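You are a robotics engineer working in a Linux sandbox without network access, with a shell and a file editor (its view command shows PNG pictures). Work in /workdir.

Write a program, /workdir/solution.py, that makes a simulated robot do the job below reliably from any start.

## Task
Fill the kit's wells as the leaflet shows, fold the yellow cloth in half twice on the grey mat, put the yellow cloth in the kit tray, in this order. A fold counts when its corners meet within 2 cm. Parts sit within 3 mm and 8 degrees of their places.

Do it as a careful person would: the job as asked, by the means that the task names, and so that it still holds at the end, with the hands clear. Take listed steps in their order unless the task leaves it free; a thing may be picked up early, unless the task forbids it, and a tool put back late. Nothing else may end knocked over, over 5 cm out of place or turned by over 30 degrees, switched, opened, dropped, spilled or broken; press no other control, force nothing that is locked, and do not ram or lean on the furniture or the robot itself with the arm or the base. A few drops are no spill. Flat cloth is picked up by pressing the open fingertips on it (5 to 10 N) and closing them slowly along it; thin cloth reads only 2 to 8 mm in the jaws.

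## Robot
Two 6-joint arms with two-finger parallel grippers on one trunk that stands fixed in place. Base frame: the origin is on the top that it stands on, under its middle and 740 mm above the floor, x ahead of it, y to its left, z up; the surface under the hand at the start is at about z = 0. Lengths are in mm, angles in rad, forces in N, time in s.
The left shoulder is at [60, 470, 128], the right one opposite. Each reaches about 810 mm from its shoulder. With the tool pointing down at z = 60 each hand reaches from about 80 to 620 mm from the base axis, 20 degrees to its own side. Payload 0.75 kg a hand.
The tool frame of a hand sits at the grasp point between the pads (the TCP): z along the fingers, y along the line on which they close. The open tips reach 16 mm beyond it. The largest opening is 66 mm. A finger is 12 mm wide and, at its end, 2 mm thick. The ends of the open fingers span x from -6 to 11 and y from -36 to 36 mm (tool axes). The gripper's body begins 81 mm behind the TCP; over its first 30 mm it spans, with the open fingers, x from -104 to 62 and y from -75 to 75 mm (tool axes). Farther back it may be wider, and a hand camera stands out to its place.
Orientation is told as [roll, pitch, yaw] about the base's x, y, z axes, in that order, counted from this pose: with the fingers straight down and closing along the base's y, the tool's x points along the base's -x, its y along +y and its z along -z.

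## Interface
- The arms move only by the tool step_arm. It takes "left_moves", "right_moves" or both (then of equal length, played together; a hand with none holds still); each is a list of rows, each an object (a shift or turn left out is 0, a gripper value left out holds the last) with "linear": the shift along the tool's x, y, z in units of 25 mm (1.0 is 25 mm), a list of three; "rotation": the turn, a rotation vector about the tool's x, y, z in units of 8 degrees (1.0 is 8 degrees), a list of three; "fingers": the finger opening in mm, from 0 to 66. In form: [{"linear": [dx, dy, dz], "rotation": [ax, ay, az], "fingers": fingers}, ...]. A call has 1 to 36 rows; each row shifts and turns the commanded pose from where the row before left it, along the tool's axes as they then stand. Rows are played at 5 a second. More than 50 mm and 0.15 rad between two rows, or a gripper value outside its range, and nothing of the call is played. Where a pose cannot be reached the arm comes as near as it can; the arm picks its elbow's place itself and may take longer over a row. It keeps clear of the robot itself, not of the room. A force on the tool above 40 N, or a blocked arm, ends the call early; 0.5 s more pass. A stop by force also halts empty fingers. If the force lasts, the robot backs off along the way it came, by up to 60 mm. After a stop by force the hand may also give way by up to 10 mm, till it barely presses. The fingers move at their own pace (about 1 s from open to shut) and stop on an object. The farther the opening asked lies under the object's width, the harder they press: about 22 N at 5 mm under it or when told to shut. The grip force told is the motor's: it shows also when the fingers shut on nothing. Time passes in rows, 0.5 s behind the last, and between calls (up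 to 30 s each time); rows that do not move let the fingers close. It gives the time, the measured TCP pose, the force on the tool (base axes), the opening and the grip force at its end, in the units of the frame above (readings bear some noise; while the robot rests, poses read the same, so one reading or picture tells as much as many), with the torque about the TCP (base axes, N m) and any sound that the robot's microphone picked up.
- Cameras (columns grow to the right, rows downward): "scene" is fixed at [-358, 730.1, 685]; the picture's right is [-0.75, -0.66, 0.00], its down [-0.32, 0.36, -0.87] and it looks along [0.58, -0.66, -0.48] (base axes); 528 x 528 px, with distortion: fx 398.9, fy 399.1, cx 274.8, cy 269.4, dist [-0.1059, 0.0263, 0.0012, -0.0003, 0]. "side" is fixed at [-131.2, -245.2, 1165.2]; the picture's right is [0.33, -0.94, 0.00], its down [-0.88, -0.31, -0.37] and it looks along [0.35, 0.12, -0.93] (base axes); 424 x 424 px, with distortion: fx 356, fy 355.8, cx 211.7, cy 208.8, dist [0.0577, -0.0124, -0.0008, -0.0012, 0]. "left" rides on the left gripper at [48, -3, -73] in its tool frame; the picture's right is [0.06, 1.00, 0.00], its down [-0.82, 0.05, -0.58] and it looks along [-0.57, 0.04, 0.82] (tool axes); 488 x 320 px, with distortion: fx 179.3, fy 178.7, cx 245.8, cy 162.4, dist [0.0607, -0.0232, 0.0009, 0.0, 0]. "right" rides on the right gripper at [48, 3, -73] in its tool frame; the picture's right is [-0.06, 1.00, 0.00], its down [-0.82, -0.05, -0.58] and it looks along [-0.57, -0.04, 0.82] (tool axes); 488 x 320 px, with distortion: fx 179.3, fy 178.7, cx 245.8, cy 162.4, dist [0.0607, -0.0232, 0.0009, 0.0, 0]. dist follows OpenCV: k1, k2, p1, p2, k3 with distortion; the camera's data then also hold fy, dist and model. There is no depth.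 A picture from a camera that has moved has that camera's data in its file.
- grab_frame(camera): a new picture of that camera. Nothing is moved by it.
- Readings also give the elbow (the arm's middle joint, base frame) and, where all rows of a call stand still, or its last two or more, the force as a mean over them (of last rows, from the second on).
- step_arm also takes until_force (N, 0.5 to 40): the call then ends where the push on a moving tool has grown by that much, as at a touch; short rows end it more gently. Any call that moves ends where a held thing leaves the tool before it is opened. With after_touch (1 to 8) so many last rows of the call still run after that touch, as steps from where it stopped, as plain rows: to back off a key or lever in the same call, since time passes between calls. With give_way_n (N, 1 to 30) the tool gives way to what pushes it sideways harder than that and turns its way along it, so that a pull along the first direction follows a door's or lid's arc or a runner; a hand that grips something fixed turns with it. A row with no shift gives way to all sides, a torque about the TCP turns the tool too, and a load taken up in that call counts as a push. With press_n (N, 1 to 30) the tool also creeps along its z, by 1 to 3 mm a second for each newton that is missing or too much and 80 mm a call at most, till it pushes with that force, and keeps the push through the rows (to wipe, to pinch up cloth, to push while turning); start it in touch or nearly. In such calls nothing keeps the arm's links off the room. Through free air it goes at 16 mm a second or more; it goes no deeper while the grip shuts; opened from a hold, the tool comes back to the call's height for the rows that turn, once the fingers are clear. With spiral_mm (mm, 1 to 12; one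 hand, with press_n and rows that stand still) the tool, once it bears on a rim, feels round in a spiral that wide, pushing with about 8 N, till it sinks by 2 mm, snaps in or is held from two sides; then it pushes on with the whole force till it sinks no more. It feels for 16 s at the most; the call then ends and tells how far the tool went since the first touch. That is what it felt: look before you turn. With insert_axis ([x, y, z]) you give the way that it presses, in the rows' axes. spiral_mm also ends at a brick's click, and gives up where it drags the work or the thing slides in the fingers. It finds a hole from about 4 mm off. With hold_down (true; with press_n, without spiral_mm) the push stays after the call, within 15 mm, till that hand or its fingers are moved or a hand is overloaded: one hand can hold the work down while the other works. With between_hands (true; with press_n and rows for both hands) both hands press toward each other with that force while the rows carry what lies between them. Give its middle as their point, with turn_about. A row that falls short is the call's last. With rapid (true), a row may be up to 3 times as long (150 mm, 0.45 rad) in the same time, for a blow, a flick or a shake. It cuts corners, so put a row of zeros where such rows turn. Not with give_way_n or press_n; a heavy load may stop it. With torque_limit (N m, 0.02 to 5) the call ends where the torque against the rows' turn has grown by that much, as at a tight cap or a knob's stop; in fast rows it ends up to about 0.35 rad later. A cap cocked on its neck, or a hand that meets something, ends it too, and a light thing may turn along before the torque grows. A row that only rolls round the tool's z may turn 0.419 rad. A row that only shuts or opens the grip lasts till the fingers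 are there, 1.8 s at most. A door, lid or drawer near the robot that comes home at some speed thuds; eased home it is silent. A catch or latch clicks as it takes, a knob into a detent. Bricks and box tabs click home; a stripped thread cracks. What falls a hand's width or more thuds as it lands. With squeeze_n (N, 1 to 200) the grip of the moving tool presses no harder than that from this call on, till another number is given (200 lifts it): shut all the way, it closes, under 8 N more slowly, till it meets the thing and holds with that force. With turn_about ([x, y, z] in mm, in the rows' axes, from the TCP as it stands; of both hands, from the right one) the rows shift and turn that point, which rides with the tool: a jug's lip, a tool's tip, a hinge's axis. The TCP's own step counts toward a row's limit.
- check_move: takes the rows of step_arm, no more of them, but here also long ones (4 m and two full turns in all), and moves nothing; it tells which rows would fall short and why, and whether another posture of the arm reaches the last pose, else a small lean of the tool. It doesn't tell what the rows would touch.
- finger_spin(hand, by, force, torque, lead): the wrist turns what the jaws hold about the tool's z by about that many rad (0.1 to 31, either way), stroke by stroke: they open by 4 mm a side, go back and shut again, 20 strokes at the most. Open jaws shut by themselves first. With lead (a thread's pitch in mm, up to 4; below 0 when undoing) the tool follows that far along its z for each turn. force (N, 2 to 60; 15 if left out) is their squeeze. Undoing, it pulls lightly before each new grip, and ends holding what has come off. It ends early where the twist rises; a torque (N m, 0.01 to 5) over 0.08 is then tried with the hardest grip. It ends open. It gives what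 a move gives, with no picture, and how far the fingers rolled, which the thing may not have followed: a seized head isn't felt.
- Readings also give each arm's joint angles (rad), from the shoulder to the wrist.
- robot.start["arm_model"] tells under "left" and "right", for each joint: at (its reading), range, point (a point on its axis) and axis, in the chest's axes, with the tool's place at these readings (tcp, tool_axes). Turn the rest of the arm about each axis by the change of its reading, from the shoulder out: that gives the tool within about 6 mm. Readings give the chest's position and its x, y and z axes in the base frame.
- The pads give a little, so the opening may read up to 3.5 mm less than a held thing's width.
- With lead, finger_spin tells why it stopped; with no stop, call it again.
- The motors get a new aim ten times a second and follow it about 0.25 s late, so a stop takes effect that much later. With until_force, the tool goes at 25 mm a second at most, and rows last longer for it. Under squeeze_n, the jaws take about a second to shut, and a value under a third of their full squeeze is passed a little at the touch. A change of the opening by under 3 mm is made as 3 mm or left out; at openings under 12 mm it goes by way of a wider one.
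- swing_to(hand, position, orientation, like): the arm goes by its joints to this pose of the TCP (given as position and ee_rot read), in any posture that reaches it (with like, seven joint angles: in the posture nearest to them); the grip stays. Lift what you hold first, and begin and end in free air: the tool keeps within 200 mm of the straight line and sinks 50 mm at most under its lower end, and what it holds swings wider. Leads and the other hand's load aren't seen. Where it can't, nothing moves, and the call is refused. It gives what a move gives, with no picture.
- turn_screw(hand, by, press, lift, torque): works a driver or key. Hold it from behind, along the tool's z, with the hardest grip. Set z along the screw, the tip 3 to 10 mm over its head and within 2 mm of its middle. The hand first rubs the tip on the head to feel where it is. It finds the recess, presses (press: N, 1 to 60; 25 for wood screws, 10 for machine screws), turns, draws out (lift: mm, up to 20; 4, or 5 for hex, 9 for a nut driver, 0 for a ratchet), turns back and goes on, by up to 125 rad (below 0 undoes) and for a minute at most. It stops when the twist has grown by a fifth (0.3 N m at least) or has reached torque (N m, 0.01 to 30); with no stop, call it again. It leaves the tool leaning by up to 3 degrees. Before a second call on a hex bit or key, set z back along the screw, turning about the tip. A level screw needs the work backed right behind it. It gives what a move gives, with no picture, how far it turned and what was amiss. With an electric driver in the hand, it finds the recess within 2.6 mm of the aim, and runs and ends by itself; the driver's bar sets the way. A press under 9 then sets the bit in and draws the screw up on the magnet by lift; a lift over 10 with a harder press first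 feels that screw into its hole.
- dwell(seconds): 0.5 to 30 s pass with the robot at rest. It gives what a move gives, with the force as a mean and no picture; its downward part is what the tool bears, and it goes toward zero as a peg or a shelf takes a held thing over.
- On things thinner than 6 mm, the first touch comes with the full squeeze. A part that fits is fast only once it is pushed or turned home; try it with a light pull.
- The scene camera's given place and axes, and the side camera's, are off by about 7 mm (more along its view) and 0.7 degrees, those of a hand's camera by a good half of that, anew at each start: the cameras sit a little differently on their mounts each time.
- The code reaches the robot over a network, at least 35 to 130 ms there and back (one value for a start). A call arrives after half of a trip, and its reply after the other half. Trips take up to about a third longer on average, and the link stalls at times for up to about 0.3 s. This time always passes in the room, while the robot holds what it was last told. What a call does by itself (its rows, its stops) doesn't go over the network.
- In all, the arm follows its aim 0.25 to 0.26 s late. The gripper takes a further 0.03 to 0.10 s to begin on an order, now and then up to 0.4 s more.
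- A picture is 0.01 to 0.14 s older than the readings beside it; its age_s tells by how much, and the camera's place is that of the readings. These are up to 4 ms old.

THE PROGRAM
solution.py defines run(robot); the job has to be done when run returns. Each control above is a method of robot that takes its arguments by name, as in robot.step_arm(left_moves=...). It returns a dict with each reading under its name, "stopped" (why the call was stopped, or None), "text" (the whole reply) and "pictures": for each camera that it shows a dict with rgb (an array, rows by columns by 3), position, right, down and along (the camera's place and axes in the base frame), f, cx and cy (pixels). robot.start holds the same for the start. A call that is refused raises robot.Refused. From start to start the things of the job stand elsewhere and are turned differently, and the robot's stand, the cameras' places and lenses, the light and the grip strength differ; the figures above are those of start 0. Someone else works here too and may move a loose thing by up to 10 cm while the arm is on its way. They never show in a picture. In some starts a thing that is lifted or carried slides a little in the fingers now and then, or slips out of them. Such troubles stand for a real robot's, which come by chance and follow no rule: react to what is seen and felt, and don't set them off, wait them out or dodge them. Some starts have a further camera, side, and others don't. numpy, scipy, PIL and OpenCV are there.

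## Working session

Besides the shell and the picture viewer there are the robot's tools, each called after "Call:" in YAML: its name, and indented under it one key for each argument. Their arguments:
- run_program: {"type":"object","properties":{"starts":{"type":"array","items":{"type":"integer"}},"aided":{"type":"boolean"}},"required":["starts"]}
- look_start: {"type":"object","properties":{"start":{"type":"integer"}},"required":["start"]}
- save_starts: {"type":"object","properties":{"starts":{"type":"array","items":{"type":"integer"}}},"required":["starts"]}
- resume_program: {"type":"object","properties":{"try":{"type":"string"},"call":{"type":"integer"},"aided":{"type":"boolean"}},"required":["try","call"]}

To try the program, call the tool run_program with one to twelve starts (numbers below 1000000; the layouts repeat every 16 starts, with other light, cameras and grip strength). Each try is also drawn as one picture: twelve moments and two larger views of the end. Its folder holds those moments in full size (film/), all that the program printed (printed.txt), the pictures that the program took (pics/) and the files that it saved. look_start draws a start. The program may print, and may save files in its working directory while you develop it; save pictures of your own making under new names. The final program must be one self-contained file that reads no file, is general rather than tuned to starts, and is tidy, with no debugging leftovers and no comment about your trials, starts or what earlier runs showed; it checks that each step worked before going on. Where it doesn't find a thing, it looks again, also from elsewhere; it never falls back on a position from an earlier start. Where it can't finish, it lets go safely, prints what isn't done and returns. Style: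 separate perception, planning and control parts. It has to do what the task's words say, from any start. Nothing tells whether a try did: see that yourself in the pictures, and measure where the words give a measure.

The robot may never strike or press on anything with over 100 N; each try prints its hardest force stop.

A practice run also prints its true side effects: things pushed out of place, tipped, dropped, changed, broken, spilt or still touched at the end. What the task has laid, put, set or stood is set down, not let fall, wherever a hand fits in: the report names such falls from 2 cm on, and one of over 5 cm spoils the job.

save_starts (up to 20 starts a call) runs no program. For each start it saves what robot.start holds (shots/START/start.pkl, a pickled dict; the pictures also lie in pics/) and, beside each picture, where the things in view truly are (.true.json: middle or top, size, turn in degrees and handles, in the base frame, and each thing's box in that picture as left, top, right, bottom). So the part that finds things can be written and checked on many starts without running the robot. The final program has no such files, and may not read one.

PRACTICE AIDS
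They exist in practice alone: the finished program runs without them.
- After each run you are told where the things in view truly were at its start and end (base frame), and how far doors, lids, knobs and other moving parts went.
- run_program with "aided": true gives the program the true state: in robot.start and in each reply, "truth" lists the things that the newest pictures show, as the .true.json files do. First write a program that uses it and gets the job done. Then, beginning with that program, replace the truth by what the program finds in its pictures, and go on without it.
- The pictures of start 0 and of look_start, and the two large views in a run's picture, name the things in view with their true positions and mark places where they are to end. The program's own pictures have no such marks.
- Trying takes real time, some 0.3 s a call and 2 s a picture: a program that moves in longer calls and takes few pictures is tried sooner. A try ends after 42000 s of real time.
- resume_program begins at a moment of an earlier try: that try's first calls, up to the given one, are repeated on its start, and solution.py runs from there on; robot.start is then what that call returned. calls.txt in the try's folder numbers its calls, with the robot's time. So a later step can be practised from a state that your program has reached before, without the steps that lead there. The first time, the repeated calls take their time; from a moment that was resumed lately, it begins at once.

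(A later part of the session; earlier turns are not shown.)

Call:
run_program:
  starts: [163,164,165,166,167,168,169,170,171,172,173,174]
  aided: true

```text
start 163: the program ran to its end; ended at 923 s after 620 calls; force stops 0; side effects: none; picture: runs/041_start163/film.png
truly, at the start (base frame, mm): swab tube middle [306.0, 11.0, 42.0], turned -102.0 degrees; air blower middle [336.0, -263.0, 49.0], turned 91.0 degrees; dust brush middle [398.0, -360.0, 35.0], turned -177.0 degrees; spray bottle middle [311.0, -344.0, 51.0], turned -143.0 degrees; putty jar middle [416.0, -433.0, 23.0], turned -75.0 degrees; yellow cloth middle [233.0, 100.0, 22.0], its own corners [[152.0, 150.0, 5.0], [220.0, 94.0, 1.0], [197.0, 60.0, 22.0], [280.0, 206.0, 1.0]], 24% lying open; grey mat top [272.0, -70.0, 0.0], turned -90.0 degrees; kit tray top [93.0, -220.0, 4.0], turned -90.0 degrees; leaflet middle [527.0, -95.0, 133.0], turned -91.0 degrees; kit tray middle [125.0, -220.0, 15.0], turned -90.0 degrees
truly, at the end (base frame, mm): swab tube middle [225.0, -278.0, 46.0], turned -117.0 degrees; air blower middle [225.0, -230.0, 53.0], turned 105.0 degrees; dust brush middle [226.0, -319.0, 39.0], turned -162.0 degrees; spray bottle middle [227.0, -122.0, 55.0], turned -99.0 degrees; putty jar middle [227.0, -173.0, 27.0], turned -8.0 degrees; yellow cloth middle [203.0, 234.0, 9.0], its own corners [[247.0, 107.0, 1.0], [282.0, 331.0, 11.0], [278.0, 342.0, 7.0], [265.0, 224.0, 1.0]], 41% lying open; grey mat top [272.0, -70.0, 0.0], turned -90.0 degrees; kit tray top [93.0, -220.0, 4.0], turned -90.0 degrees; kit tray middle [125.0, -220.0, 15.0], turned -90.0 degrees; leaflet middle [527.0, -95.0, 133.0], turned -91.0 degrees

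start 164: the program ran to its end; ended at 869 s after 557 calls; force stops 0; side effects: none; picture: runs/041_start164/film.png
truly, at the start (base frame, mm): swab tube middle [264.0, -8.0, 42.0], turned 162.0 degrees; air blower middle [323.0, -110.0, 49.0], turned -92.0 degrees; dust brush middle [325.0, -4.0, 35.0], turned -9.0 degrees; spray bottle middle [334.0, -185.0, 51.0], turned 121.0 degrees; putty jar middle [325.0, -302.0, 23.0], turned 23.0 degrees; yellow cloth middle [151.0, 102.0, 20.0], its own corners [[68.0, 150.0, 6.0], [132.0, 86.0, 1.0], [170.0, -30.0, 27.0], [228.0, 200.0, 1.0]], 31% lying open; grey mat top [272.0, -70.0, 0.0], turned -90.0 degrees; kit tray top [93.0, -220.0, 4.0], turned -90.0 degrees; leaflet middle [500.0, -136.0, 133.0], turned -92.0 degrees; kit tray middle [125.0, -220.0, 15.0], turned -90.0 degrees
truly, at the end (base frame, mm): swab tube middle [225.0, -277.0, 46.0], turned 148.0 degrees; air blower middle [226.0, -230.0, 53.0], turned -92.0 degrees; dust brush middle [226.0, -320.0, 39.0], turned -42.0 degrees; spray bottle middle [226.0, -122.0, 55.0], turned 136.0 degrees; putty jar middle [225.0, -175.0, 27.0], turned 47.0 degrees; yellow cloth middle [160.0, 76.0, 9.0], its own corners [[83.0, 210.0, 2.0], [110.0, -81.0, 3.0], [120.0, 20.0, 1.0], [46.0, 142.0, 1.0]], 44% lying open; grey mat top [272.0, -70.0, 0.0], turned -90.0 degrees; kit tray top [93.0, -220.0, 4.0], turned -90.0 degrees; kit tray middle [125.0, -220.0, 15.0], turned -90.0 degrees; leaflet middle [500.0, -136.0, 133.0], turned -92.0 degrees

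start 165: the program ran to its end; ended at 864 s after 603 calls; force stops 0; side effects: none; picture: runs/041_start165/film.png
truly, at the start (base frame, mm): swab tube middle [354.0, -346.0, 42.0], turned 5.0 degrees; air blower middle [310.0, -440.0, 49.0], turned -113.0 degrees; dust brush middle [347.0, -68.0, 35.0], turned -154.0 degrees; spray bottle middle [374.0, -245.0, 51.0], turned -150.0 degrees; putty jar middle [298.0, -242.0, 23.0], turned -179.0 degrees; yellow cloth middle [220.0, 62.0, 23.0], its own corners [[167.0, 145.0, 7.0], [204.0, 58.0, 1.0], [152.0, 38.0, 1.0], [315.0, 104.0, 1.0]], 23% lying open; grey mat top [272.0, -70.0, 0.0], turned -90.0 degrees; kit tray top [93.0, -220.0, 4.0], turned -90.0 degrees; leaflet middle [524.0, -128.0, 133.0], turned -93.0 degrees; kit tray middle [125.0, -220.0, 15.0], turned -90.0 degrees
truly, at the end (base frame, mm): swab tube middle [224.0, -280.0, 46.0], turned 34.0 degrees; air blower middle [225.0, -232.0, 53.0], turned -68.0 degrees; dust brush middle [224.0, -320.0, 39.0], turned -170.0 degrees; spray bottle middle [226.0, -122.0, 55.0], turned -120.0 degrees; putty jar middle [227.0, -177.0, 27.0], turned -134.0 degrees; yellow cloth middle [222.0, 194.0, 3.0], its own corners [[142.0, 346.0, 1.0], [67.0, 64.0, 1.0], [353.0, 33.0, 1.0], [375.0, 327.0, 4.0]], 92% lying open; grey mat top [272.0, -70.0, 0.0], turned -90.0 degrees; kit tray top [93.0, -221.0, 4.0], turned -90.0 degrees; kit tray middle [125.0, -221.0, 15.0], turned -90.0 degrees; leaflet middle [524.0, -128.0, 133.0], turned -93.0 degrees

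start 166: the program ran to its end; ended at 995 s after 683 calls; force stops 0; side effects: none; picture: runs/041_start166/film.png
truly, at the start (base frame, mm): swab tube middle [247.0, -26.0, 42.0], turned 55.0 degrees; air blower middle [333.0, -232.0, 49.0], turned -8.0 degrees; dust brush middle [361.0, -5.0, 35.0], turned 151.0 degrees; spray bottle middle [268.0, -422.0, 51.0], turned -173.0 degrees; putty jar middle [376.0, -393.0, 23.0], turned -88.0 degrees; yellow cloth middle [208.0, 52.0, 21.0], its own corners [[151.0, 126.0, 6.0], [201.0, 50.0, 1.0], [159.0, 36.0, 39.0], [279.0, 141.0, 1.0]], 26% lying open; grey mat top [272.0, -70.0, 0.0], turned -90.0 degrees; kit tray top [93.0, -220.0, 4.0], turned -90.0 degrees; scrap tray middle [237.0, 685.0, 12.0], turned -90.0 degrees; kit tray middle [125.0, -220.0, 15.0], turned -90.0 degrees; leaflet middle [436.0, 860.0, 133.0], turned -90.0 degrees; leaflet middle [526.0, -70.0, 133.0], turned -90.0 degrees; new charging board middle [107.0, 700.0, 15.0], turned -90.0 degrees; parts board middle [107.0, 700.0, 7.0], turned -90.0 degrees
truly, at the end (base frame, mm): swab tube middle [227.0, -278.0, 46.0], turned 40.0 degrees; air blower middle [226.0, -230.0, 53.0], turned 7.0 degrees; dust brush middle [225.0, -319.0, 39.0], turned 121.0 degrees; spray bottle middle [227.0, -121.0, 55.0], turned -129.0 degrees; putty jar middle [227.0, -174.0, 27.0], turned -42.0 degrees; yellow cloth middle [179.0, 35.0, 9.0], its own corners [[67.0, -44.0, 3.0], [68.0, -46.0, 1.0], [149.0, 6.0, 1.0], [211.0, 202.0, 1.0]], 41% lying open; grey mat top [272.0, -70.0, 0.0], turned -90.0 degrees; kit tray top [93.0, -220.0, 4.0], turned -90.0 degrees; kit tray middle [125.0, -220.0, 15.0], turned -90.0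 degrees; leaflet middle [526.0, -70.0, 133.0], turned -90.0 degrees

start 167: the program ran to its end; ended at 949 s after 629 calls; force stops 0; side effects: none; picture: runs/041_start167/film.png
truly, at the start (base frame, mm): swab tube middle [296.0, -68.0, 42.0], turned -47.0 degrees; air blower middle [362.0, -46.0, 49.0], turned -31.0 degrees; dust brush middle [352.0, -259.0, 35.0], turned -70.0 degrees; spray bottle middle [447.0, -370.0, 51.0], turned 78.0 degrees; putty jar middle [334.0, -174.0, 23.0], turned 36.0 degrees; yellow cloth middle [201.0, 108.0, 19.0], its own corners [[154.0, 202.0, 27.0], [191.0, 116.0, 1.0], [152.0, 33.0, 15.0], [283.0, 182.0, 1.0]], 31% lying open; grey mat top [272.0, -70.0, 0.0], turned -90.0 degrees; kit tray top [93.0, -220.0, 4.0], turned -90.0 degrees; leaflet middle [526.0, -93.0, 133.0], turned -90.0 degrees; kit tray middle [125.0, -220.0, 15.0], turned -90.0 degrees
truly, at the end (base frame, mm): swab tube middle [225.0, -278.0, 46.0], turned -62.0 degrees; air blower middle [225.0, -230.0, 53.0], turned -36.0 degrees; dust brush middle [225.0, -320.0, 39.0], turned -69.0 degrees; spray bottle middle [225.0, -122.0, 55.0], turned 123.0 degrees; putty jar middle [225.0, -175.0, 27.0], turned 51.0 degrees; yellow cloth middle [88.0, -222.0, 8.0], its own corners [[14.0, -156.0, 17.0], [15.0, -161.0, 9.0], [16.0, -156.0, 13.0], [16.0, -155.0, 15.0]], 26% lying open; grey mat top [272.0, -70.0, 0.0], turned -90.0 degrees; kit tray top [93.0, -220.0, 4.0], turned -90.0 degrees; kit tray middle [125.0, -220.0, 15.0], turned -90.0 degrees; scrap tray middle [237.0, 685.0, 12.0], turned -90.0 degrees; leaflet middle [526.0, -93.0, 133.0], turned -90.0 degrees; parts board middle [107.0, 700.0, 7.0],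 turned -90.0 degrees
Done: the wells are filled, and the cloth is folded twice and lies in the tray.

start 168: the program ran to its end; ended at 860 s after 563 calls; force stops 0; side effects: none; picture: runs/041_start168/film.png
truly, at the start (base frame, mm): swab tube middle [286.0, -36.0, 42.0], turned 13.0 degrees; air blower middle [366.0, -389.0, 49.0], turned -4.0 degrees; dust brush middle [224.0, -36.0, 35.0], turned 114.0 degrees; spray bottle middle [278.0, -337.0, 51.0], turned 105.0 degrees; putty jar middle [311.0, -190.0, 23.0], turned 74.0 degrees; yellow cloth middle [176.0, 66.0, 20.0], its own corners [[96.0, 117.0, 1.0], [166.0, 70.0, 1.0], [130.0, 17.0, 16.0], [233.0, 173.0, 1.0]], 26% lying open; grey mat top [222.0, -70.0, 0.0], turned -90.0 degrees; kit tray top [43.0, -220.0, 4.0], turned -90.0 degrees; leaflet middle [476.0, -70.0, 133.0], turned -90.0 degrees; kit tray middle [75.0, -220.0, 15.0], turned -90.0 degrees
truly, at the end (base frame, mm): swab tube middle [175.0, -276.0, 46.0], turned 13.0 degrees; air blower middle [175.0, -229.0, 53.0], turned 72.0 degrees; dust brush middle [175.0, -320.0, 39.0], turned 84.0 degrees; spray bottle middle [175.0, -122.0, 55.0], turned 151.0 degrees; putty jar middle [177.0, -175.0, 27.0], turned 90.0 degrees; yellow cloth middle [44.0, -220.0, 8.0], its own corners [[-23.0, -146.0, 10.0], [-25.0, -152.0, 5.0], [-25.0, -147.0, 7.0], [-24.0, -146.0, 9.0]], 26% lying open; grey mat top [222.0, -70.0, 0.0], turned -90.0 degrees; kit tray top [43.0, -220.0, 4.0], turned -90.0 degrees; kit tray middle [75.0, -220.0, 15.0], turned -90.0 degrees; scrap tray middle [187.0, 685.0, 12.0], turned -90.0 degrees; leaflet middle [476.0, -70.0, 133.0], turned -90.0 degrees; new charging board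 middle [57.0, 700.0, 15.0], turned -90.0 degrees; parts board middle [57.0, 700.0, 7.0], turned -90.0 degrees
Done: the wells are filled, and the cloth is folded twice and lies in the tray.

start 169: the program ran to its end; ended at 860 s after 559 calls; force stops 0; side effects: none; picture: runs/041_start169/film.png
truly, at the start (base frame, mm): swab tube middle [353.0, -131.0, 42.0], turned 37.0 degrees; air blower middle [362.0, -301.0, 49.0], turned -117.0 degrees; dust brush middle [324.0, -407.0, 35.0], turned 98.0 degrees; spray bottle middle [355.0, 51.0, 51.0], turned -41.0 degrees; putty jar middle [282.0, -474.0, 23.0], turned -63.0 degrees; yellow cloth middle [197.0, 106.0, 20.0], its own corners [[131.0, 180.0, 4.0], [184.0, 104.0, 1.0], [154.0, 90.0, 33.0], [279.0, 196.0, 1.0]], 25% lying open; grey mat top [272.0, -70.0, 0.0], turned -90.0 degrees; kit tray top [93.0, -220.0, 4.0], turned -90.0 degrees; kit tray middle [125.0, -220.0, 15.0], turned -90.0 degrees; leaflet middle [511.0, -96.0, 133.0], turned -92.0 degrees; scrap tray middle [237.0, 685.0, 12.0], turned -90.0 degrees; leaflet middle [436.0, 860.0, 133.0], turned -90.0 degrees
truly, at the end (base frame, mm): swab tube middle [226.0, -278.0, 46.0], turned 37.0 degrees; air blower middle [225.0, -230.0, 53.0], turned -162.0 degrees; dust brush middle [226.0, -320.0, 39.0], turned 128.0 degrees; spray bottle middle [225.0, -120.0, 55.0], turned -42.0 degrees; putty jar middle [225.0, -175.0, 27.0], turned -2.0 degrees; yellow cloth middle [217.0, 230.0, 2.0], its own corners [[41.0, 117.0, 1.0], [317.0, 79.0, 10.0], [392.0, 344.0, 1.0], [128.0, 324.0, 1.0]], 97% lying open; grey mat top [272.0, -70.0, 0.0], turned -90.0 degrees; kit tray top [93.0, -220.0, 4.0], turned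 -90.0 degrees; kit tray middle [125.0, -220.0, 15.0], turned -90.0 degrees; leaflet middle [511.0, -96.0, 133.0], turned -92.0 degrees

start 170: the program ran to its end; ended at 886 s after 570 calls; force stops 0; side effects: none; picture: runs/041_start170/film.png
truly, at the start (base frame, mm): swab tube middle [300.0, -216.0, 42.0], turned 75.0 degrees; air blower middle [318.0, -405.0, 49.0], turned -74.0 degrees; dust brush middle [353.0, -128.0, 35.0], turned -60.0 degrees; spray bottle middle [329.0, -300.0, 51.0], turned -113.0 degrees; putty jar middle [378.0, -214.0, 23.0], turned -69.0 degrees; yellow cloth middle [139.0, 89.0, 23.0], its own corners [[79.0, 157.0, 14.0], [120.0, 85.0, 1.0], [68.0, 62.0, 7.0], [245.0, 115.0, 1.0]], 23% lying open; grey mat top [272.0, -70.0, 0.0], turned -90.0 degrees; kit tray top [93.0, -220.0, 4.0], turned -90.0 degrees; kit tray middle [125.0, -220.0, 15.0], turned -90.0 degrees; scrap tray middle [237.0, 685.0, 12.0], turned -90.0 degrees; leaflet middle [533.0, -81.0, 133.0], turned -90.0 degrees; leaflet middle [436.0, 860.0, 133.0], turned -90.0 degrees; new charging board middle [107.0, 700.0, 15.0], turned -90.0 degrees; parts board middle [107.0, 700.0, 7.0], turned -90.0 degrees
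truly, at the end (base frame, mm): swab tube middle [225.0, -278.0, 46.0], turned 75.0 degrees; air blower middle [227.0, -230.0, 53.0], turned -28.0 degrees; dust brush middle [226.0, -319.0, 39.0], turned -75.0 degrees; spray bottle middle [226.0, -122.0, 55.0], turned -83.0 degrees; putty jar middle [226.0, -174.0, 27.0], turned -51.0 degrees; yellow cloth middle [89.0, -220.0, 8.0], its own corners [[18.0, -154.0, 10.0], [15.0, -157.0, 5.0], [16.0, -150.0, 6.0], [19.0, -150.0, 8.0]], 26% lying open; grey mat top [272.0, -70.0, 0.0], turned -90.0 degrees; kit tray top [93.0, -220.0, 4.0], turned -90.0 degrees; kit tray middle [125.0, -220.0, 15.0], turned -90.0 degrees; scrap tray middle [237.0, 685.0, 12.0], turned -90.0 degrees; new charging board middle [107.0, 700.0, 15.0], turned -90.0 degrees; parts board middle [107.0, 700.0, 7.0], turned -90.0 degrees; leaflet middle [533.0, -81.0, 133.0], turned -90.0 degrees
Done: the wells are filled, and the cloth is folded twice and lies in the tray.

start 171: the program ran to its end; ended at 959 s after 606 calls; force stops 0; side effects: kit cloth is still touched; picture: runs/041_start171/film.png
truly, at the start (base frame, mm): swab tube middle [303.0, -67.0, 42.0], turned -129.0 degrees; air blower middle [231.0, -413.0, 49.0], turned 85.0 degrees; dust brush middle [389.0, -97.0, 35.0], turned -158.0 degrees; spray bottle middle [405.0, -331.0, 51.0], turned 56.0 degrees; putty jar middle [335.0, -170.0, 23.0], turned 34.0 degrees; yellow cloth middle [151.0, 38.0, 21.0], its own corners [[81.0, 98.0, 5.0], [137.0, 35.0, 1.0], [122.0, 3.0, 45.0], [184.0, 134.0, 1.0]], 23% lying open; grey mat top [272.0, -70.0, 0.0], turned -90.0 degrees; kit tray top [93.0, -220.0, 4.0], turned -90.0 degrees; leaflet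 middle [526.0, -70.0, 133.0], turned -90.0 degrees; kit tray middle [125.0, -220.0, 15.0], turned -90.0 degrees
truly, at the end (base frame, mm): swab tube middle [225.0, -278.0, 46.0], turned -144.0 degrees; air blower middle [225.0, -229.0, 53.0], turned 115.0 degrees; dust brush middle [226.0, -320.0, 39.0], turned -159.0 degrees; spray bottle middle [225.0, -122.0, 55.0], turned 101.0 degrees; putty jar middle [225.0, -175.0, 27.0], turned 49.0 degrees; yellow cloth middle [163.0, 234.0, 4.0], its own corners [[66.0, 72.0, 21.0], [329.0, 144.0, 6.0], [234.0, 422.0, 1.0], [164.0, 309.0, 1.0]], 76% lying open; grey mat top [272.0, -70.0, 0.0], turned -90.0 degrees; kit tray top [93.0, -220.0, 4.0], turned -90.0 degrees; kit tray middle [125.0, -220.0, 15.0], turned -90.0 degrees; leaflet middle [526.0, -70.0, 133.0], turned -90.0 degrees

start 172: the program ran to its end; ended at 888 s after 517 calls; force stops 0; side effects: none; picture: runs/041_start172/film.png
truly, at the start (base frame, mm): swab tube middle [353.0, 23.0, 42.0], turned 160.0 degrees; air blower middle [311.0, -51.0, 49.0], turned -8.0 degrees; dust brush middle [332.0, -145.0, 35.0], turned 135.0 degrees; spray bottle middle [376.0, -217.0, 51.0], turned -71.0 degrees; putty jar middle [376.0, -401.0, 23.0], turned -127.0 degrees; yellow cloth middle [113.0, 116.0, 20.0], its own corners [[45.0, 178.0, 4.0], [105.0, 121.0, 1.0], [67.0, 81.0, 35.0], [168.0, 216.0, 1.0]], 27% lying open; grey mat top [272.0, -70.0, 0.0], turned -90.0 degrees; kit tray top [93.0, -220.0, 4.0], turned -90.0 degrees; leaflet middle [528.0, -71.0, 133.0], turned -91.0 degrees; kit tray middle [125.0, -220.0, 15.0], turned -90.0 degrees
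truly, at the end (base frame, mm): swab tube middle [224.0, -278.0, 46.0], turned 143.0 degrees; air blower middle [224.0, -230.0, 53.0], turned -9.0 degrees; dust brush middle [224.0, -320.0, 39.0], turned 118.0 degrees; spray bottle middle [227.0, -122.0, 55.0], turned -43.0 degrees; putty jar middle [225.0, -175.0, 27.0], turned -84.0 degrees; yellow cloth middle [192.0, 216.0, 3.0], its own corners [[296.0, 376.0, 1.0], [318.0, 81.0, 1.0], [56.0, 60.0, 5.0], [46.0, 340.0, 1.0]], 91% lying open; grey mat top [272.0, -70.0, 0.0], turned -90.0 degrees; kit tray top [92.0, -220.0, 4.0], turned -90.0 degrees; kit tray middle [124.0, -220.0, 15.0], turned -90.0 degrees; leaflet middle [528.0, -71.0, 133.0], turned -91.0 degrees

start 173: the program ran to its end; ended at 880 s after 595 calls; force stops 0; side effects: none; picture: runs/041_start173/film.png
truly, at the start (base frame, mm): swab tube middle [338.0, 3.0, 42.0], turned 64.0 degrees; air blower middle [360.0, -377.0, 49.0], turned -96.0 degrees; dust brush middle [259.0, -16.0, 35.0], turned 178.0 degrees; spray bottle middle [315.0, -234.0, 51.0], turned -35.0 degrees; putty jar middle [324.0, -312.0, 23.0], turned 71.0 degrees; yellow cloth middle [169.0, 60.0, 20.0], its own corners [[102.0, 128.0, 1.0], [162.0, 65.0, 1.0], [119.0, 28.0, 29.0], [228.0, 160.0, 1.0]], 26% lying open; grey mat top [272.0, -70.0, 0.0], turned -90.0 degrees; kit tray top [93.0, -220.0, 4.0], turned -90.0 degrees; scrap tray middle [237.0, 685.0, 12.0], turned -90.0 degrees; leaflet middle [436.0, 860.0, 133.0], turned -90.0 degrees; new charging board middle [107.0, 700.0, 15.0], turned -90.0 degrees; parts board middle [107.0, 700.0, 7.0], turned -90.0 degrees; kit tray middle [125.0, -220.0, 15.0], turned -90.0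 degrees
truly, at the end (base frame, mm): swab tube middle [227.0, -277.0, 46.0], turned 50.0 degrees; air blower middle [226.0, -230.0, 53.0], turned -81.0 degrees; dust brush middle [226.0, -319.0, 39.0], turned 148.0 degrees; spray bottle middle [225.0, -122.0, 55.0], turned -20.0 degrees; putty jar middle [226.0, -175.0, 27.0], turned 24.0 degrees; yellow cloth middle [176.0, 193.0, 2.0], its own corners [[37.0, 345.0, 1.0], [35.0, 64.0, 11.0], [320.0, 40.0, 1.0], [325.0, 323.0, 14.0]], 98% lying open; grey mat top [272.0, -70.0, 0.0], turned -90.0 degrees; kit tray top [93.0, -220.0, 4.0], turned -90.0 degrees; kit tray middle [125.0, -220.0, 15.0], turned -90.0 degrees; leaflet middle [507.0, -87.0, 133.0], turned -94.0 degrees

start 174: the program ran to its end; ended at 882 s after 581 calls; force stops 0; side effects: none; picture: runs/041_start174/film.png
truly, at the start (base frame, mm): swab tube middle [343.0, -132.0, 42.0], turned 14.0 degrees; air blower middle [367.0, -382.0, 49.0], turned 29.0 degrees; dust brush middle [375.0, -299.0, 35.0], turned 90.0 degrees; spray bottle middle [348.0, -453.0, 51.0], turned 174.0 degrees; putty jar middle [326.0, -239.0, 23.0], turned -9.0 degrees; yellow cloth middle [129.0, 65.0, 21.0], its own corners [[45.0, 128.0, 8.0], [110.0, 61.0, 1.0], [87.0, 5.0, 12.0], [231.0, 154.0, 1.0]], 30% lying open; grey mat top [272.0, -70.0, 0.0], turned -90.0 degrees; kit tray top [93.0, -220.0, 4.0], turned -90.0 degrees; kit tray middle [125.0, -220.0, 15.0], turned -90.0 degrees; scrap tray middle [237.0, 685.0, 12.0], turned -90.0 degrees; leaflet middle [436.0, 860.0, 133.0], turned -90.0 degrees; new charging board middle [107.0, 700.0, 15.0], turned -90.0 degrees
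truly, at the end (base frame, mm): swab tube middle [226.0, -278.0, 46.0], turned 14.0 degrees; air blower middle [227.0, -230.0, 53.0], turned 73.0 degrees; dust brush middle [227.0, -320.0, 39.0], turned 103.0 degrees; spray bottle middle [225.0, -122.0, 55.0], turned -127.0 degrees; putty jar middle [227.0, -174.0, 27.0], turned 5.0 degrees; yellow cloth middle [84.0, -220.0, 8.0], its own corners [[12.0, -156.0, 20.0], [9.0, -158.0, 5.0], [9.0, -153.0, 6.0], [11.0, -153.0, 8.0]], 26% lying open; grey mat top [272.0, -70.0, 0.0], turned -90.0 degrees; kit tray top [93.0, -220.0, 4.0], turned -90.0 degrees; kit tray middle [125.0, -220.0, 15.0], turned -90.0 degrees; scrap tray middle [237.0, 685.0, 12.0], turned -90.0 degrees; new charging board middle [107.0, 700.0, 15.0], turned -90.0 degrees; parts board middle [107.0, 700.0, 7.0], turned -90.0 degrees; leaflet middle [519.0, -31.0, 133.0], turned -90.0 degrees
Done: the wells are filled, and the cloth is folded twice and lies in the tray.
```

```bash
cd /workdir; for s in 163 164 165 166 167 168; do echo == $s; grep -E "PARAM|RESULT|HINDERED|STOP|FORCED|LOOK|Trace|PRINT" runs/041_start$s/log.txt | sed -E 's/\] LOOK ([a-z ]+) [0-9]+ \[\[.*\]\] (\[[^]]*\])/] LOOK \1/' | cut -c1-200; done
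```

```text
== 163
[0 0s] PARAM 131 70
[128 164s] LOOK none 0.24 63.0 | seen 22 [124, 143, 155, 157] 10.6 42.1 not
[144 185s] LOOK pull 0.65 49.0 | seen 60 [129, 252, 293, 323] 46.7 14.3 not
[160 208s] LOOK pull 0.84 32.0 | seen 80 [218, 268, 299, 314] 24.0 20.6 not
[187 254s] LOOK spread away 0.89 27.0 | seen 86 [261, 264, 291, 295] 1.3 3.3 not
[203 276s] LOOK slide near 1.0 10.0 | seen 95 [288, 293, 294, 296] 0.7 5.1 ok
[233 331s] RESULT first fold pairs [7, 7, 294, 295, 295, 297] C [[-136, 141, 5], [-113, -153, 13], [-113, -152, 6], [-130, 143, 3]] 13.0 | seen 48 [147, 147, 295, 297] 0.5 3.9 ok
[270 397s] RESULT second fold pairs [8, 11, 13, 18, 18, 24] C [[-92, -106, 9], [-94, -83, 1], [-100, -92, 2], [-102, -98, 7]] 29.0 | seen 25 [146, 147, 151, 154] 3.0 6.3 ok
[282 413s] LOOK none 0.26 29.0 | seen 25 [146, 147, 151, 153] 2.7 6.1 ok
[316 450s] RESULT smooth pairs [7, 10, 12, 16, 17, 23] C [[-108, -86, 9], [-110, -64, 1], [-116, -72, 3], [-116, -78, 6]] 31.0 | seen 25 [145, 147, 151, 154] 3.8 7.5 not
[343 484s] LOOK peel 0.22 37.0 | seen 20 [111, 129, 147, 154] 6.1 12.1 not
[367 515s] LOOK peel 0.17 51.0 | seen 15 [96, 114, 126, 127] 13.6 12.7 not
[401 564s] LOOK peel 0.18 66.0 | seen 16 [14, 170, 174, 194] 56.0 18.2 not
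[418 604s] LOOK shift 0.2 58.0 | seen 18 [94, 130, 156, 168] 56.0 12.8 not
[443 635s] LOOK peel 0.24 58.0 | seen 21 [5, 189, 208, 250] 52.3 29.4 not
[459 657s] LOOK shift 0.24 56.0 | seen 22 [14, 184, 207, 254] 43.7 23.2 not
[475 676s] LOOK pull 0.26 57.0 | seen 22 [97, 99, 201, 218] 39.7 49.5 not
[491 702s] LOOK pull 0.25 58.0 | seen 24 [64, 159, 197, 219] 41.2 19.1 not
[507 724s] LOOK pull 0.23 41.0 | seen 20 [95, 126, 146, 211] 52.6 20.6 not
[523 755s] LOOK pull 0.27 47.0 | seen 23 [78, 117, 191, 242] 42.9 52.1 not
[539 776s] LOOK pull 0.26 42.0 | seen 23 [78, 122, 201, 232] 41.2 54.5 not
[555 798s] LOOK pull 0.24 43.0 | seen 22 [110, 114, 168, 240] 77.3 14.0 not
[572 830s] LOOK pull 0.28 48.0 | seen 26 [104, 135, 159, 300] 58.6 32.0 not
[589 852s] LOOK pull 0.42 30.0 | seen 39 [46, 170, 268, 323] 30.8 37.3 not
[611 908s] HINDERED a hand has caught more than the top layer
[620 922s] LOOK none 0.41 32.0 | seen 37 [164, 165, 192, 374] 76.2 46.4 not
== 164
[0 0s] PARAM 134 55
[114 148s] LOOK none 0.31 57.0 | seen 28 [106, 170, 185, 219] 23.6 44.4 not
[130 170s] LOOK pull 0.79 36.0 | seen 75 [161, 290, 315, 323] 26.0 16.7 not
[146 194s] LOOK pull 0.97 13.0 | seen 94 [284, 289, 289, 295] 2.7 42.2 not
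[162 222s] LOOK pull 0.98 11.0 | seen 94 [286, 288, 292, 297] 3.2 6.2 ok
[192 278s] RESULT first fold pairs [6, 9, 293, 293, 297, 297] C [[-134, 146, 3], [-127, -147, 12], [-127, -147, 6], [-126, 150, 2]] 14.0 | seen 48 [147, 148, 296, 296] 0.7 4.2 ok
[229 344s] RESULT second fold pairs [4, 8, 9, 15, 15, 17] C [[-103, -98, 8], [-108, -85, 1], [-115, -87, 2], [-115, -88, 6]] 26.0 | seen 26 [147, 151, 154, 158] 3.8 8.6 ok
[245 367s] HINDERED a hand has missed the cloth
[254 375s] LOOK none 0.28 26.0 | seen 25 [147, 152, 154, 157] 2.7 9.2 ok
[266 395s] HINDERED a hand has missed the cloth
[275 404s] LOOK none 0.28 26.0 | seen 26 [146, 153, 156, 157] 3.1 12.1 ok
[306 439s] RESULT smooth pairs [6, 6, 8, 23, 27, 28] C [[-116, -75, 6], [-131, -58, 1], [-137, -57, 1], [-136, -57, 7]] 22.0 | seen 25 [145, 147, 154, 161] 4.7 13.8 not
[330 478s] LOOK peel 0.42 33.0 | seen 38 [106, 163, 238, 295] 44.4 31.8 not
[348 526s] HINDERED a hand has caught more than the top layer
[357 535s] LOOK none 0.43 26.0 | seen 39 [106, 152, 247, 294] 32.8 33.9 not
[375 570s] HINDERED a hand has caught more than the top layer
[384 580s] LOOK none 0.42 26.0 | seen 39 [116, 154, 235, 304] 42.2 33.7 not
[402 616s] HINDERED a hand has caught more than the top layer
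[411 626s] LOOK none 0.43 21.0 | seen 40 [100, 152, 253, 298] 36.7 38.3 not
[427 650s] LOOK shift 0.48 25.0 | seen 45 [121, 152, 294, 294] 5.2 31.4 not
[473 735s] LOOK spread near 0.41 40.0 | seen 37 [134, 141, 239, 276] 14.5 28.6 not
[489 759s] LOOK pull 0.45 32.0 | seen 40 [136, 151, 233, 297] 16.6 26.1 not
[505 779s] LOOK pull 0.46 28.0 | seen 42 [129, 165, 232, 310] 20.9 28.1 not
[532 835s] HINDERED a hand has caught more than the top layer
[541 845s] LOOK none 0.47 27.0 | seen 43 [135, 166, 228, 309] 23.6 30.8 not
[557 868s] LOOK pull 0.44 36.0 | seen 40 [104, 153, 260, 295] 21.0 31.5 not
== 165
[0 0s] PARAM 128 70
[135 161s] LOOK none 0.23 61.0 | seen 20 [51, 135, 198, 217] 61.3 35.3 not
[151 182s] LOOK pull 0.57 46.0 | seen 54 [163, 186, 293, 301] 40.7 21.2 not
[167 203s] LOOK pull 0.65 38.0 | seen 61 [175, 233, 276, 301] 35.5 24.3 not
[183 222s] LOOK pull 0.71 38.0 | seen 68 [170, 276, 277, 299] 36.1 23.8 not
[210 275s] LOOK spread near 0.92 21.0 | seen 86 [261, 266, 292, 295] 1.9 15.2 not
[226 295s] LOOK slide away 0.97 20.0 | seen 93 [275, 290, 291, 302] 6.4 7.0 not
[242 315s] LOOK slide near 0.96 18.0 | seen 93 [274, 290, 291, 305] 7.5 9.5 not
[258 335s] LOOK slide away 1.0 8.0 | seen 96 [291, 292, 294, 297] 1.1 3.5 ok
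[286 387s] RESULT first fold pairs [2, 3, 297, 298, 298, 299] C [[-135, 147, 3], [-133, -151, 6], [-131, -152, 4], [-135, 146, 1]] 9.0 | seen 48 [147, 148, 294, 298] 1.0 4.0 ok
[322 446s] RESULT second fold pairs [3, 6, 7, 11, 15, 16] C [[-106, -92, 6], [-91, -93, 1], [-102, -90, 1], [-107, -93, 4]] 20.0 | seen 25 [148, 149, 152, 152] 1.2 2.3 ok
[355 479s] RESULT smooth pairs [4, 4, 4, 11, 11, 14] C [[-132, -68, 6], [-123, -73, 1], [-134, -69, 2], [-136, -68, 5]] 14.0 | seen 25 [147, 150, 150, 151] 0.9 2.4 ok
[383 510s] RESULT stow pairs [4, 6, 6, 6, 8, 10] C [[-139, -65, 11], [-135, -69, 5], [-140, -65, 5], [-143, -64, 10]] 17.0 | seen 24 [147, 147, 147, 149] 0.6 1.4 ok
[383 510s] FORCED
[415 556s] LOOK peel 0.36 37.0 | seen 33 [51, 168, 275, 301] 36.9 20.5 not
[426 582s] HINDERED a hand has caught more than the top layer
[435 594s] LOOK none 0.36 36.0 | seen 33 [40, 172, 288, 306] 20.5 15.4 not
[479 687s] LOOK spread near 0.84 28.0 | seen 81 [252, 260, 273, 295] 5.0 8.2 not
[495 708s] LOOK slide away 0.87 22.0 | seen 84 [260, 268, 270, 292] 3.2 26.9 not
[511 728s] LOOK slide near 0.88 11.0 | seen 84 [261, 266, 282, 289] 1.7 6.1 not
[527 748s] LOOK slide away 0.88 15.0 | seen 84 [259, 269, 279, 292] 2.4 6.9 not
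[538 768s] STOP stopped in row 5 (left hand): the held thing left the tool; the commanded pose is now the measured one
[555 801s] LOOK spread near 0.79 27.0 | seen 76 [232, 235, 292, 296] 1.3 5.0 not
[571 822s] LOOK slide away 0.9 15.0 | seen 86 [264, 268, 289, 293] 1.4 5.5 not
[587 842s] LOOK slide near 0.89 16.0 | seen 85 [261, 265, 290, 292] 0.9 8.7 not
[603 864s] LOOK slide away 0.92 18.0 | seen 87 [260, 282, 289, 293] 4.9 5.2 not
== 166
[0 0s] PARAM 131 55
[129 161s] LOOK none 0.26 64.0 | seen 23 [95, 141, 176, 190] 24.6 19.5 not
[145 182s] LOOK pull 0.7 38.0 | seen 68 [157, 226, 294, 310] 23.9 56.2 not
[161 206s] LOOK pull 0.78 32.0 | seen 74 [193, 291, 291, 309] 33.5 24.9 not
[177 230s] LOOK pull 0.83 29.0 | seen 80 [161, 295, 322, 330] 28.6 22.0 not
[203 282s] LOOK spread near 0.9 23.0 | seen 86 [262, 266, 293, 295] 1.5 8.9 not
[219 303s] LOOK slide away 1.0 8.0 | seen 96 [292, 293, 294, 296] 0.3 4.0 ok
[245 352s] RESULT first fold pairs [5, 8, 295, 295, 299, 299] C [[-127, -147, 6], [-129, -147, 1], [-127, 152, 2], [-134, 148, 1]] 16.0 | seen 49 [146, 147, 296, 302] 1.2 5.5 ok
[279 417s] RESULT second fold pairs [2, 7, 7, 19, 19, 25] C [[-97, -94, 1], [-114, -89, 6], [-119, -84, 5], [-113, -87, 7]] 32.0 | seen 25 [147, 147, 158, 159] 4.4 11.9 ok
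[293 447s] HINDERED a hand has missed the cloth
[302 456s] LOOK none 0.27 34.0 | seen 25 [145, 146, 156, 162] 6.3 9.7 ok
[317 476s] HINDERED a hand has missed the cloth
[326 485s] LOOK none 0.27 35.0 | seen 25 [145, 146, 155, 162] 5.8 10.0 ok
[357 519s] RESULT smooth pairs [6, 9, 13, 15, 17, 21] C [[-124, -75, 1], [-135, -66, 7], [-137, -60, 7], [-122, -68, 7]] 34.0 | seen 24 [141, 146, 150, 158] 6.6 9.1 not
[385 562s] LOOK peel 0.38 41.0 | seen 35 [109, 157, 232, 251] 16.0 11.9 not
[419 626s] LOOK spread near 0.87 29.0 | seen 83 [260, 265, 265, 301] 7.3 21.3 not
[435 647s] LOOK slide away 0.97 19.0 | seen 93 [281, 294, 295, 295] 2.5 17.5 not
[451 668s] LOOK slide near 0.98 16.0 | seen 93 [285, 285, 294, 300] 4.7 19.0 not
[467 689s] LOOK slide away 0.99 11.0 | seen 95 [284, 294, 294, 296] 2.7 4.3 not
[483 710s] LOOK pull 0.99 11.0 | seen 94 [288, 290, 292, 297] 3.0 3.5 ok
[513 765s] RESULT first fold pairs [5, 8, 291, 295, 298, 302] C [[-129, -153, 4], [-131, -149, 1], [-130, 149, 2], [-133, 142, 3]] 12.0 | seen 48 [145, 149, 292, 302] 2.8 4.8 ok
[547 828s] RESULT second fold pairs [5, 6, 8, 9, 9, 10] C [[-105, -94, 1], [-112, -91, 4], [-114, -94, 7], [-105, -92, 7]] 23.0 | seen 25 [146, 149, 152, 155] 2.1 4.4 ok
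[564 851s] HINDERED a hand has missed the cloth
[573 860s] LOOK none 0.27 23.0 | seen 25 [146, 148, 152, 153] 0.6 3.4 ok
[587 881s] HINDERED a hand has missed the cloth
[596 889s] LOOK none 0.27 23.0 | seen 25 [147, 148, 151, 153] 0.9 3.3 ok
[627 924s] RESULT smooth pairs [4, 9, 10, 12, 17, 18] C [[-127, -65, 1], [-134, -61, 5], [-135, -63, 8], [-117, -64, 7]] 29.0 | seen 24 [146, 147, 147, 151] 1.0 2.6 ok
[658 959s] RESULT stow pairs [3, 9, 12, 30, 34, 36] C [[-151, -52, 5], [-156, -48, 12], [-158, -46, 14], [-122, -52, 10]] 39.0 | seen 25 [145, 147, 149, 170] 6.9 4.2 not
[683 995s] LOOK peel 0.41 37.0 | seen 38 [95, 167, 264, 295] 35.6 16.6 not
== 167
[0 0s] PARAM 134 70
[152 199s] LOOK none 0.31 62.0 | seen 28 [104, 168, 173, 218] 38.1 23.4 not
[168 221s] LOOK pull 0.68 47.0 | seen 64 [119, 288, 291, 333] 33.3 22.3 not
[184 243s] LOOK pull 0.86 28.0 | seen 82 [226, 269, 296, 305] 22.6 15.2 not
[210 288s] LOOK spread away 0.89 25.0 | seen 86 [261, 266, 292, 293] 1.6 4.4 not
[226 309s] LOOK slide near 1.0 10.0 | seen 95 [290, 291, 295, 297] 0.9 5.3 ok
[237 330s] STOP stopped in row 4 (left hand): the held thing left the tool; the commanded pose is now the measured one
[253 360s] RESULT first fold pairs [11, 18, 286, 294, 297, 305] C [[-116, 157, 6], [-131, -139, 12], [-130, -147, 5], [-131, 147, 3]] 14.0 | seen 49 [146, 147, 294, 306] 3.4 8.6 ok
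[286 427s] RESULT second fold pairs [4, 10, 11, 16, 19, 19] C [[-108, -92, 11], [-93, -96, 1], [-108, -92, 1], [-108, -96, 11]] 19.0 | seen 25 [147, 150, 151, 152] 2.2 3.4 ok
[321 464s] RESULT smooth pairs [9, 10, 12, 15, 16, 16] C [[-127, -76, 12], [-122, -77, 1], [-136, -71, 1], [-135, -75, 10]] 25.0 | seen 25 [147, 148, 150, 161] 3.7 3.9 not
[352 516s] LOOK peel 0.41 29.0 | seen 39 [113, 151, 261, 294] 27.9 10.9 not
[362 535s] HINDERED a hand met something
[371 550s] LOOK none 0.41 29.0 | seen 39 [113, 151, 260, 295] 27.9 10.7 not
[433 663s] LOOK spread near 0.79 33.0 | seen 75 [234, 238, 279, 298] 4.0 12.9 not
[449 684s] LOOK slide away 0.91 25.0 | seen 87 [270, 274, 286, 295] 5.8 16.3 not
[465 705s] LOOK slide near 0.95 23.0 | seen 91 [249, 292, 292, 301] 10.0 24.4 not
[481 727s] LOOK slide away 0.98 16.0 | seen 93 [282, 293, 295, 295] 2.0 19.4 not
[497 749s] LOOK pull 0.99 13.0 | seen 95 [290, 290, 295, 296] 1.1 15.3 not
[513 768s] LOOK pull 1.0 10.0 | seen 95 [291, 292, 293, 297] 0.9 7.4 ok
[539 818s] RESULT first fold pairs [4, 5, 294, 297, 298, 301] C [[-134, 151, 5], [-123, -147, 3], [-125, -150, 1], [-131, 147, 3]] 11.0 | seen 49 [147, 148, 293, 300] 1.8 3.2 ok
[573 886s] RESULT second fold pairs [2, 5, 6, 10, 11, 12] C [[-119, -87, 12], [-112, -83, 4], [-121, -83, 8], [-122, -84, 10]] 19.0 | seen 25 [148, 149, 151, 155] 2.0 2.8 ok
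[601 916s] RESULT smooth pairs [2, 5, 6, 9, 11, 11] C [[-136, -69, 12], [-128, -67, 5], [-137, -65, 8], [-138, -65, 10]] 19.0 | seen 25 [148, 149, 150, 152] 1.2 2.8 ok
[629 948s] RESULT stow pairs [2, 3, 4, 6, 9, 9] C [[-134, -66, 17], [-129, -66, 9], [-134, -64, 13], [-135, -64, 15]] 18.0 | seen 24 [146, 147, 149, 149] 1.3 1.5 ok
[629 948s] PRINT Done: the wells are filled, and the cloth is folded twice and lies in the tray.
== 168
[0 0s] PARAM 128 55
[128 167s] LOOK none 0.26 63.0 | seen 23 [67, 180, 180, 208] 23.7 60.8 not
[144 190s] LOOK pull 0.55 44.0 | seen 53 [117, 157, 288, 315] 31.0 93.9 not
[160 214s] LOOK pull 0.73 32.0 | seen 69 [201, 257, 296, 304] 29.1 14.1 not
[176 235s] LOOK pull 0.85 25.0 | seen 81 [191, 291, 314, 317] 24.4 12.1 not
[201 289s] LOOK spread near 0.9 23.0 | seen 87 [263, 266, 293, 294] 2.0 12.9 not
[217 312s] LOOK slide away 1.0 8.0 | seen 95 [290, 292, 294, 296] 1.7 3.2 ok
[244 359s] RESULT first fold pairs [3, 7, 293, 295, 297, 299] C [[-134, 143, 6], [-131, -152, 5], [-130, -150, 3], [-134, 147, 1]] 12.0 | seen 49 [148, 148, 295, 298] 0.8 5.1 ok
[278 428s] RESULT second fold pairs [5, 5, 6, 7, 9, 10] C [[-108, -89, 10], [-107, -91, 1], [-112, -89, 1], [-111, -91, 6]] 13.0 | seen 25 [149, 149, 151, 153] 2.0 2.0 ok
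[308 462s] RESULT smooth pairs [5, 5, 6, 7, 8, 8] C [[-128, -75, 9], [-127, -76, 1], [-131, -74, 1], [-132, -77, 6]] 14.0 | seen 25 [149, 149, 151, 152] 2.1 1.8 ok
[308 462s] FORCED
[336 502s] LOOK peel 0.4 36.0 | seen 37 [97, 159, 259, 299] 35.5 12.0 not
[374 574s] LOOK spread near 0.89 24.0 | seen 86 [260, 264, 292, 295] 1.5 10.9 not
[390 596s] LOOK slide away 0.94 18.0 | seen 90 [273, 283, 286, 295] 3.5 5.6 not
[406 618s] LOOK slide near 0.91 28.0 | seen 88 [269, 279, 287, 294] 2.3 15.5 not
[422 640s] LOOK slide away 0.99 9.0 | seen 95 [286, 293, 294, 296] 1.5 2.8 not
[438 662s] LOOK pull 1.0 9.0 | seen 95 [291, 292, 295, 295] 1.2 2.2 ok
[468 719s] RESULT first fold pairs [5, 8, 295, 296, 298, 299] C [[-131, 152, 2], [-130, -145, 8], [-130, -147, 1], [-126, 150, 1]] 14.0 | seen 49 [147, 148, 295, 298] 0.8 2.8 ok
[502 789s] RESULT second fold pairs [1, 3, 4, 12, 13, 14] C [[-104, -104, 5], [-91, -103, 1], [-102, -106, 2], [-104, -104, 4]] 18.0 | seen 25 [148, 150, 151, 151] 2.4 3.1 ok
[535 826s] RESULT smooth pairs [2, 3, 5, 10, 11, 12] C [[-126, -83, 6], [-115, -84, 1], [-125, -86, 2], [-126, -84, 4]] 16.0 | seen 25 [147, 150, 150, 152] 2.5 1.9 ok
[563 860s] RESULT stow pairs [1, 2, 4, 5, 7, 8] C [[-143, -52, 10], [-137, -55, 5], [-142, -54, 7], [-143, -53, 9]] 17.0 | seen 24 [145, 147, 147, 149] 2.0 1.9 ok
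[563 860s] PRINT Done: the wells are filled, and the cloth is folded twice and lies in the tray.
```

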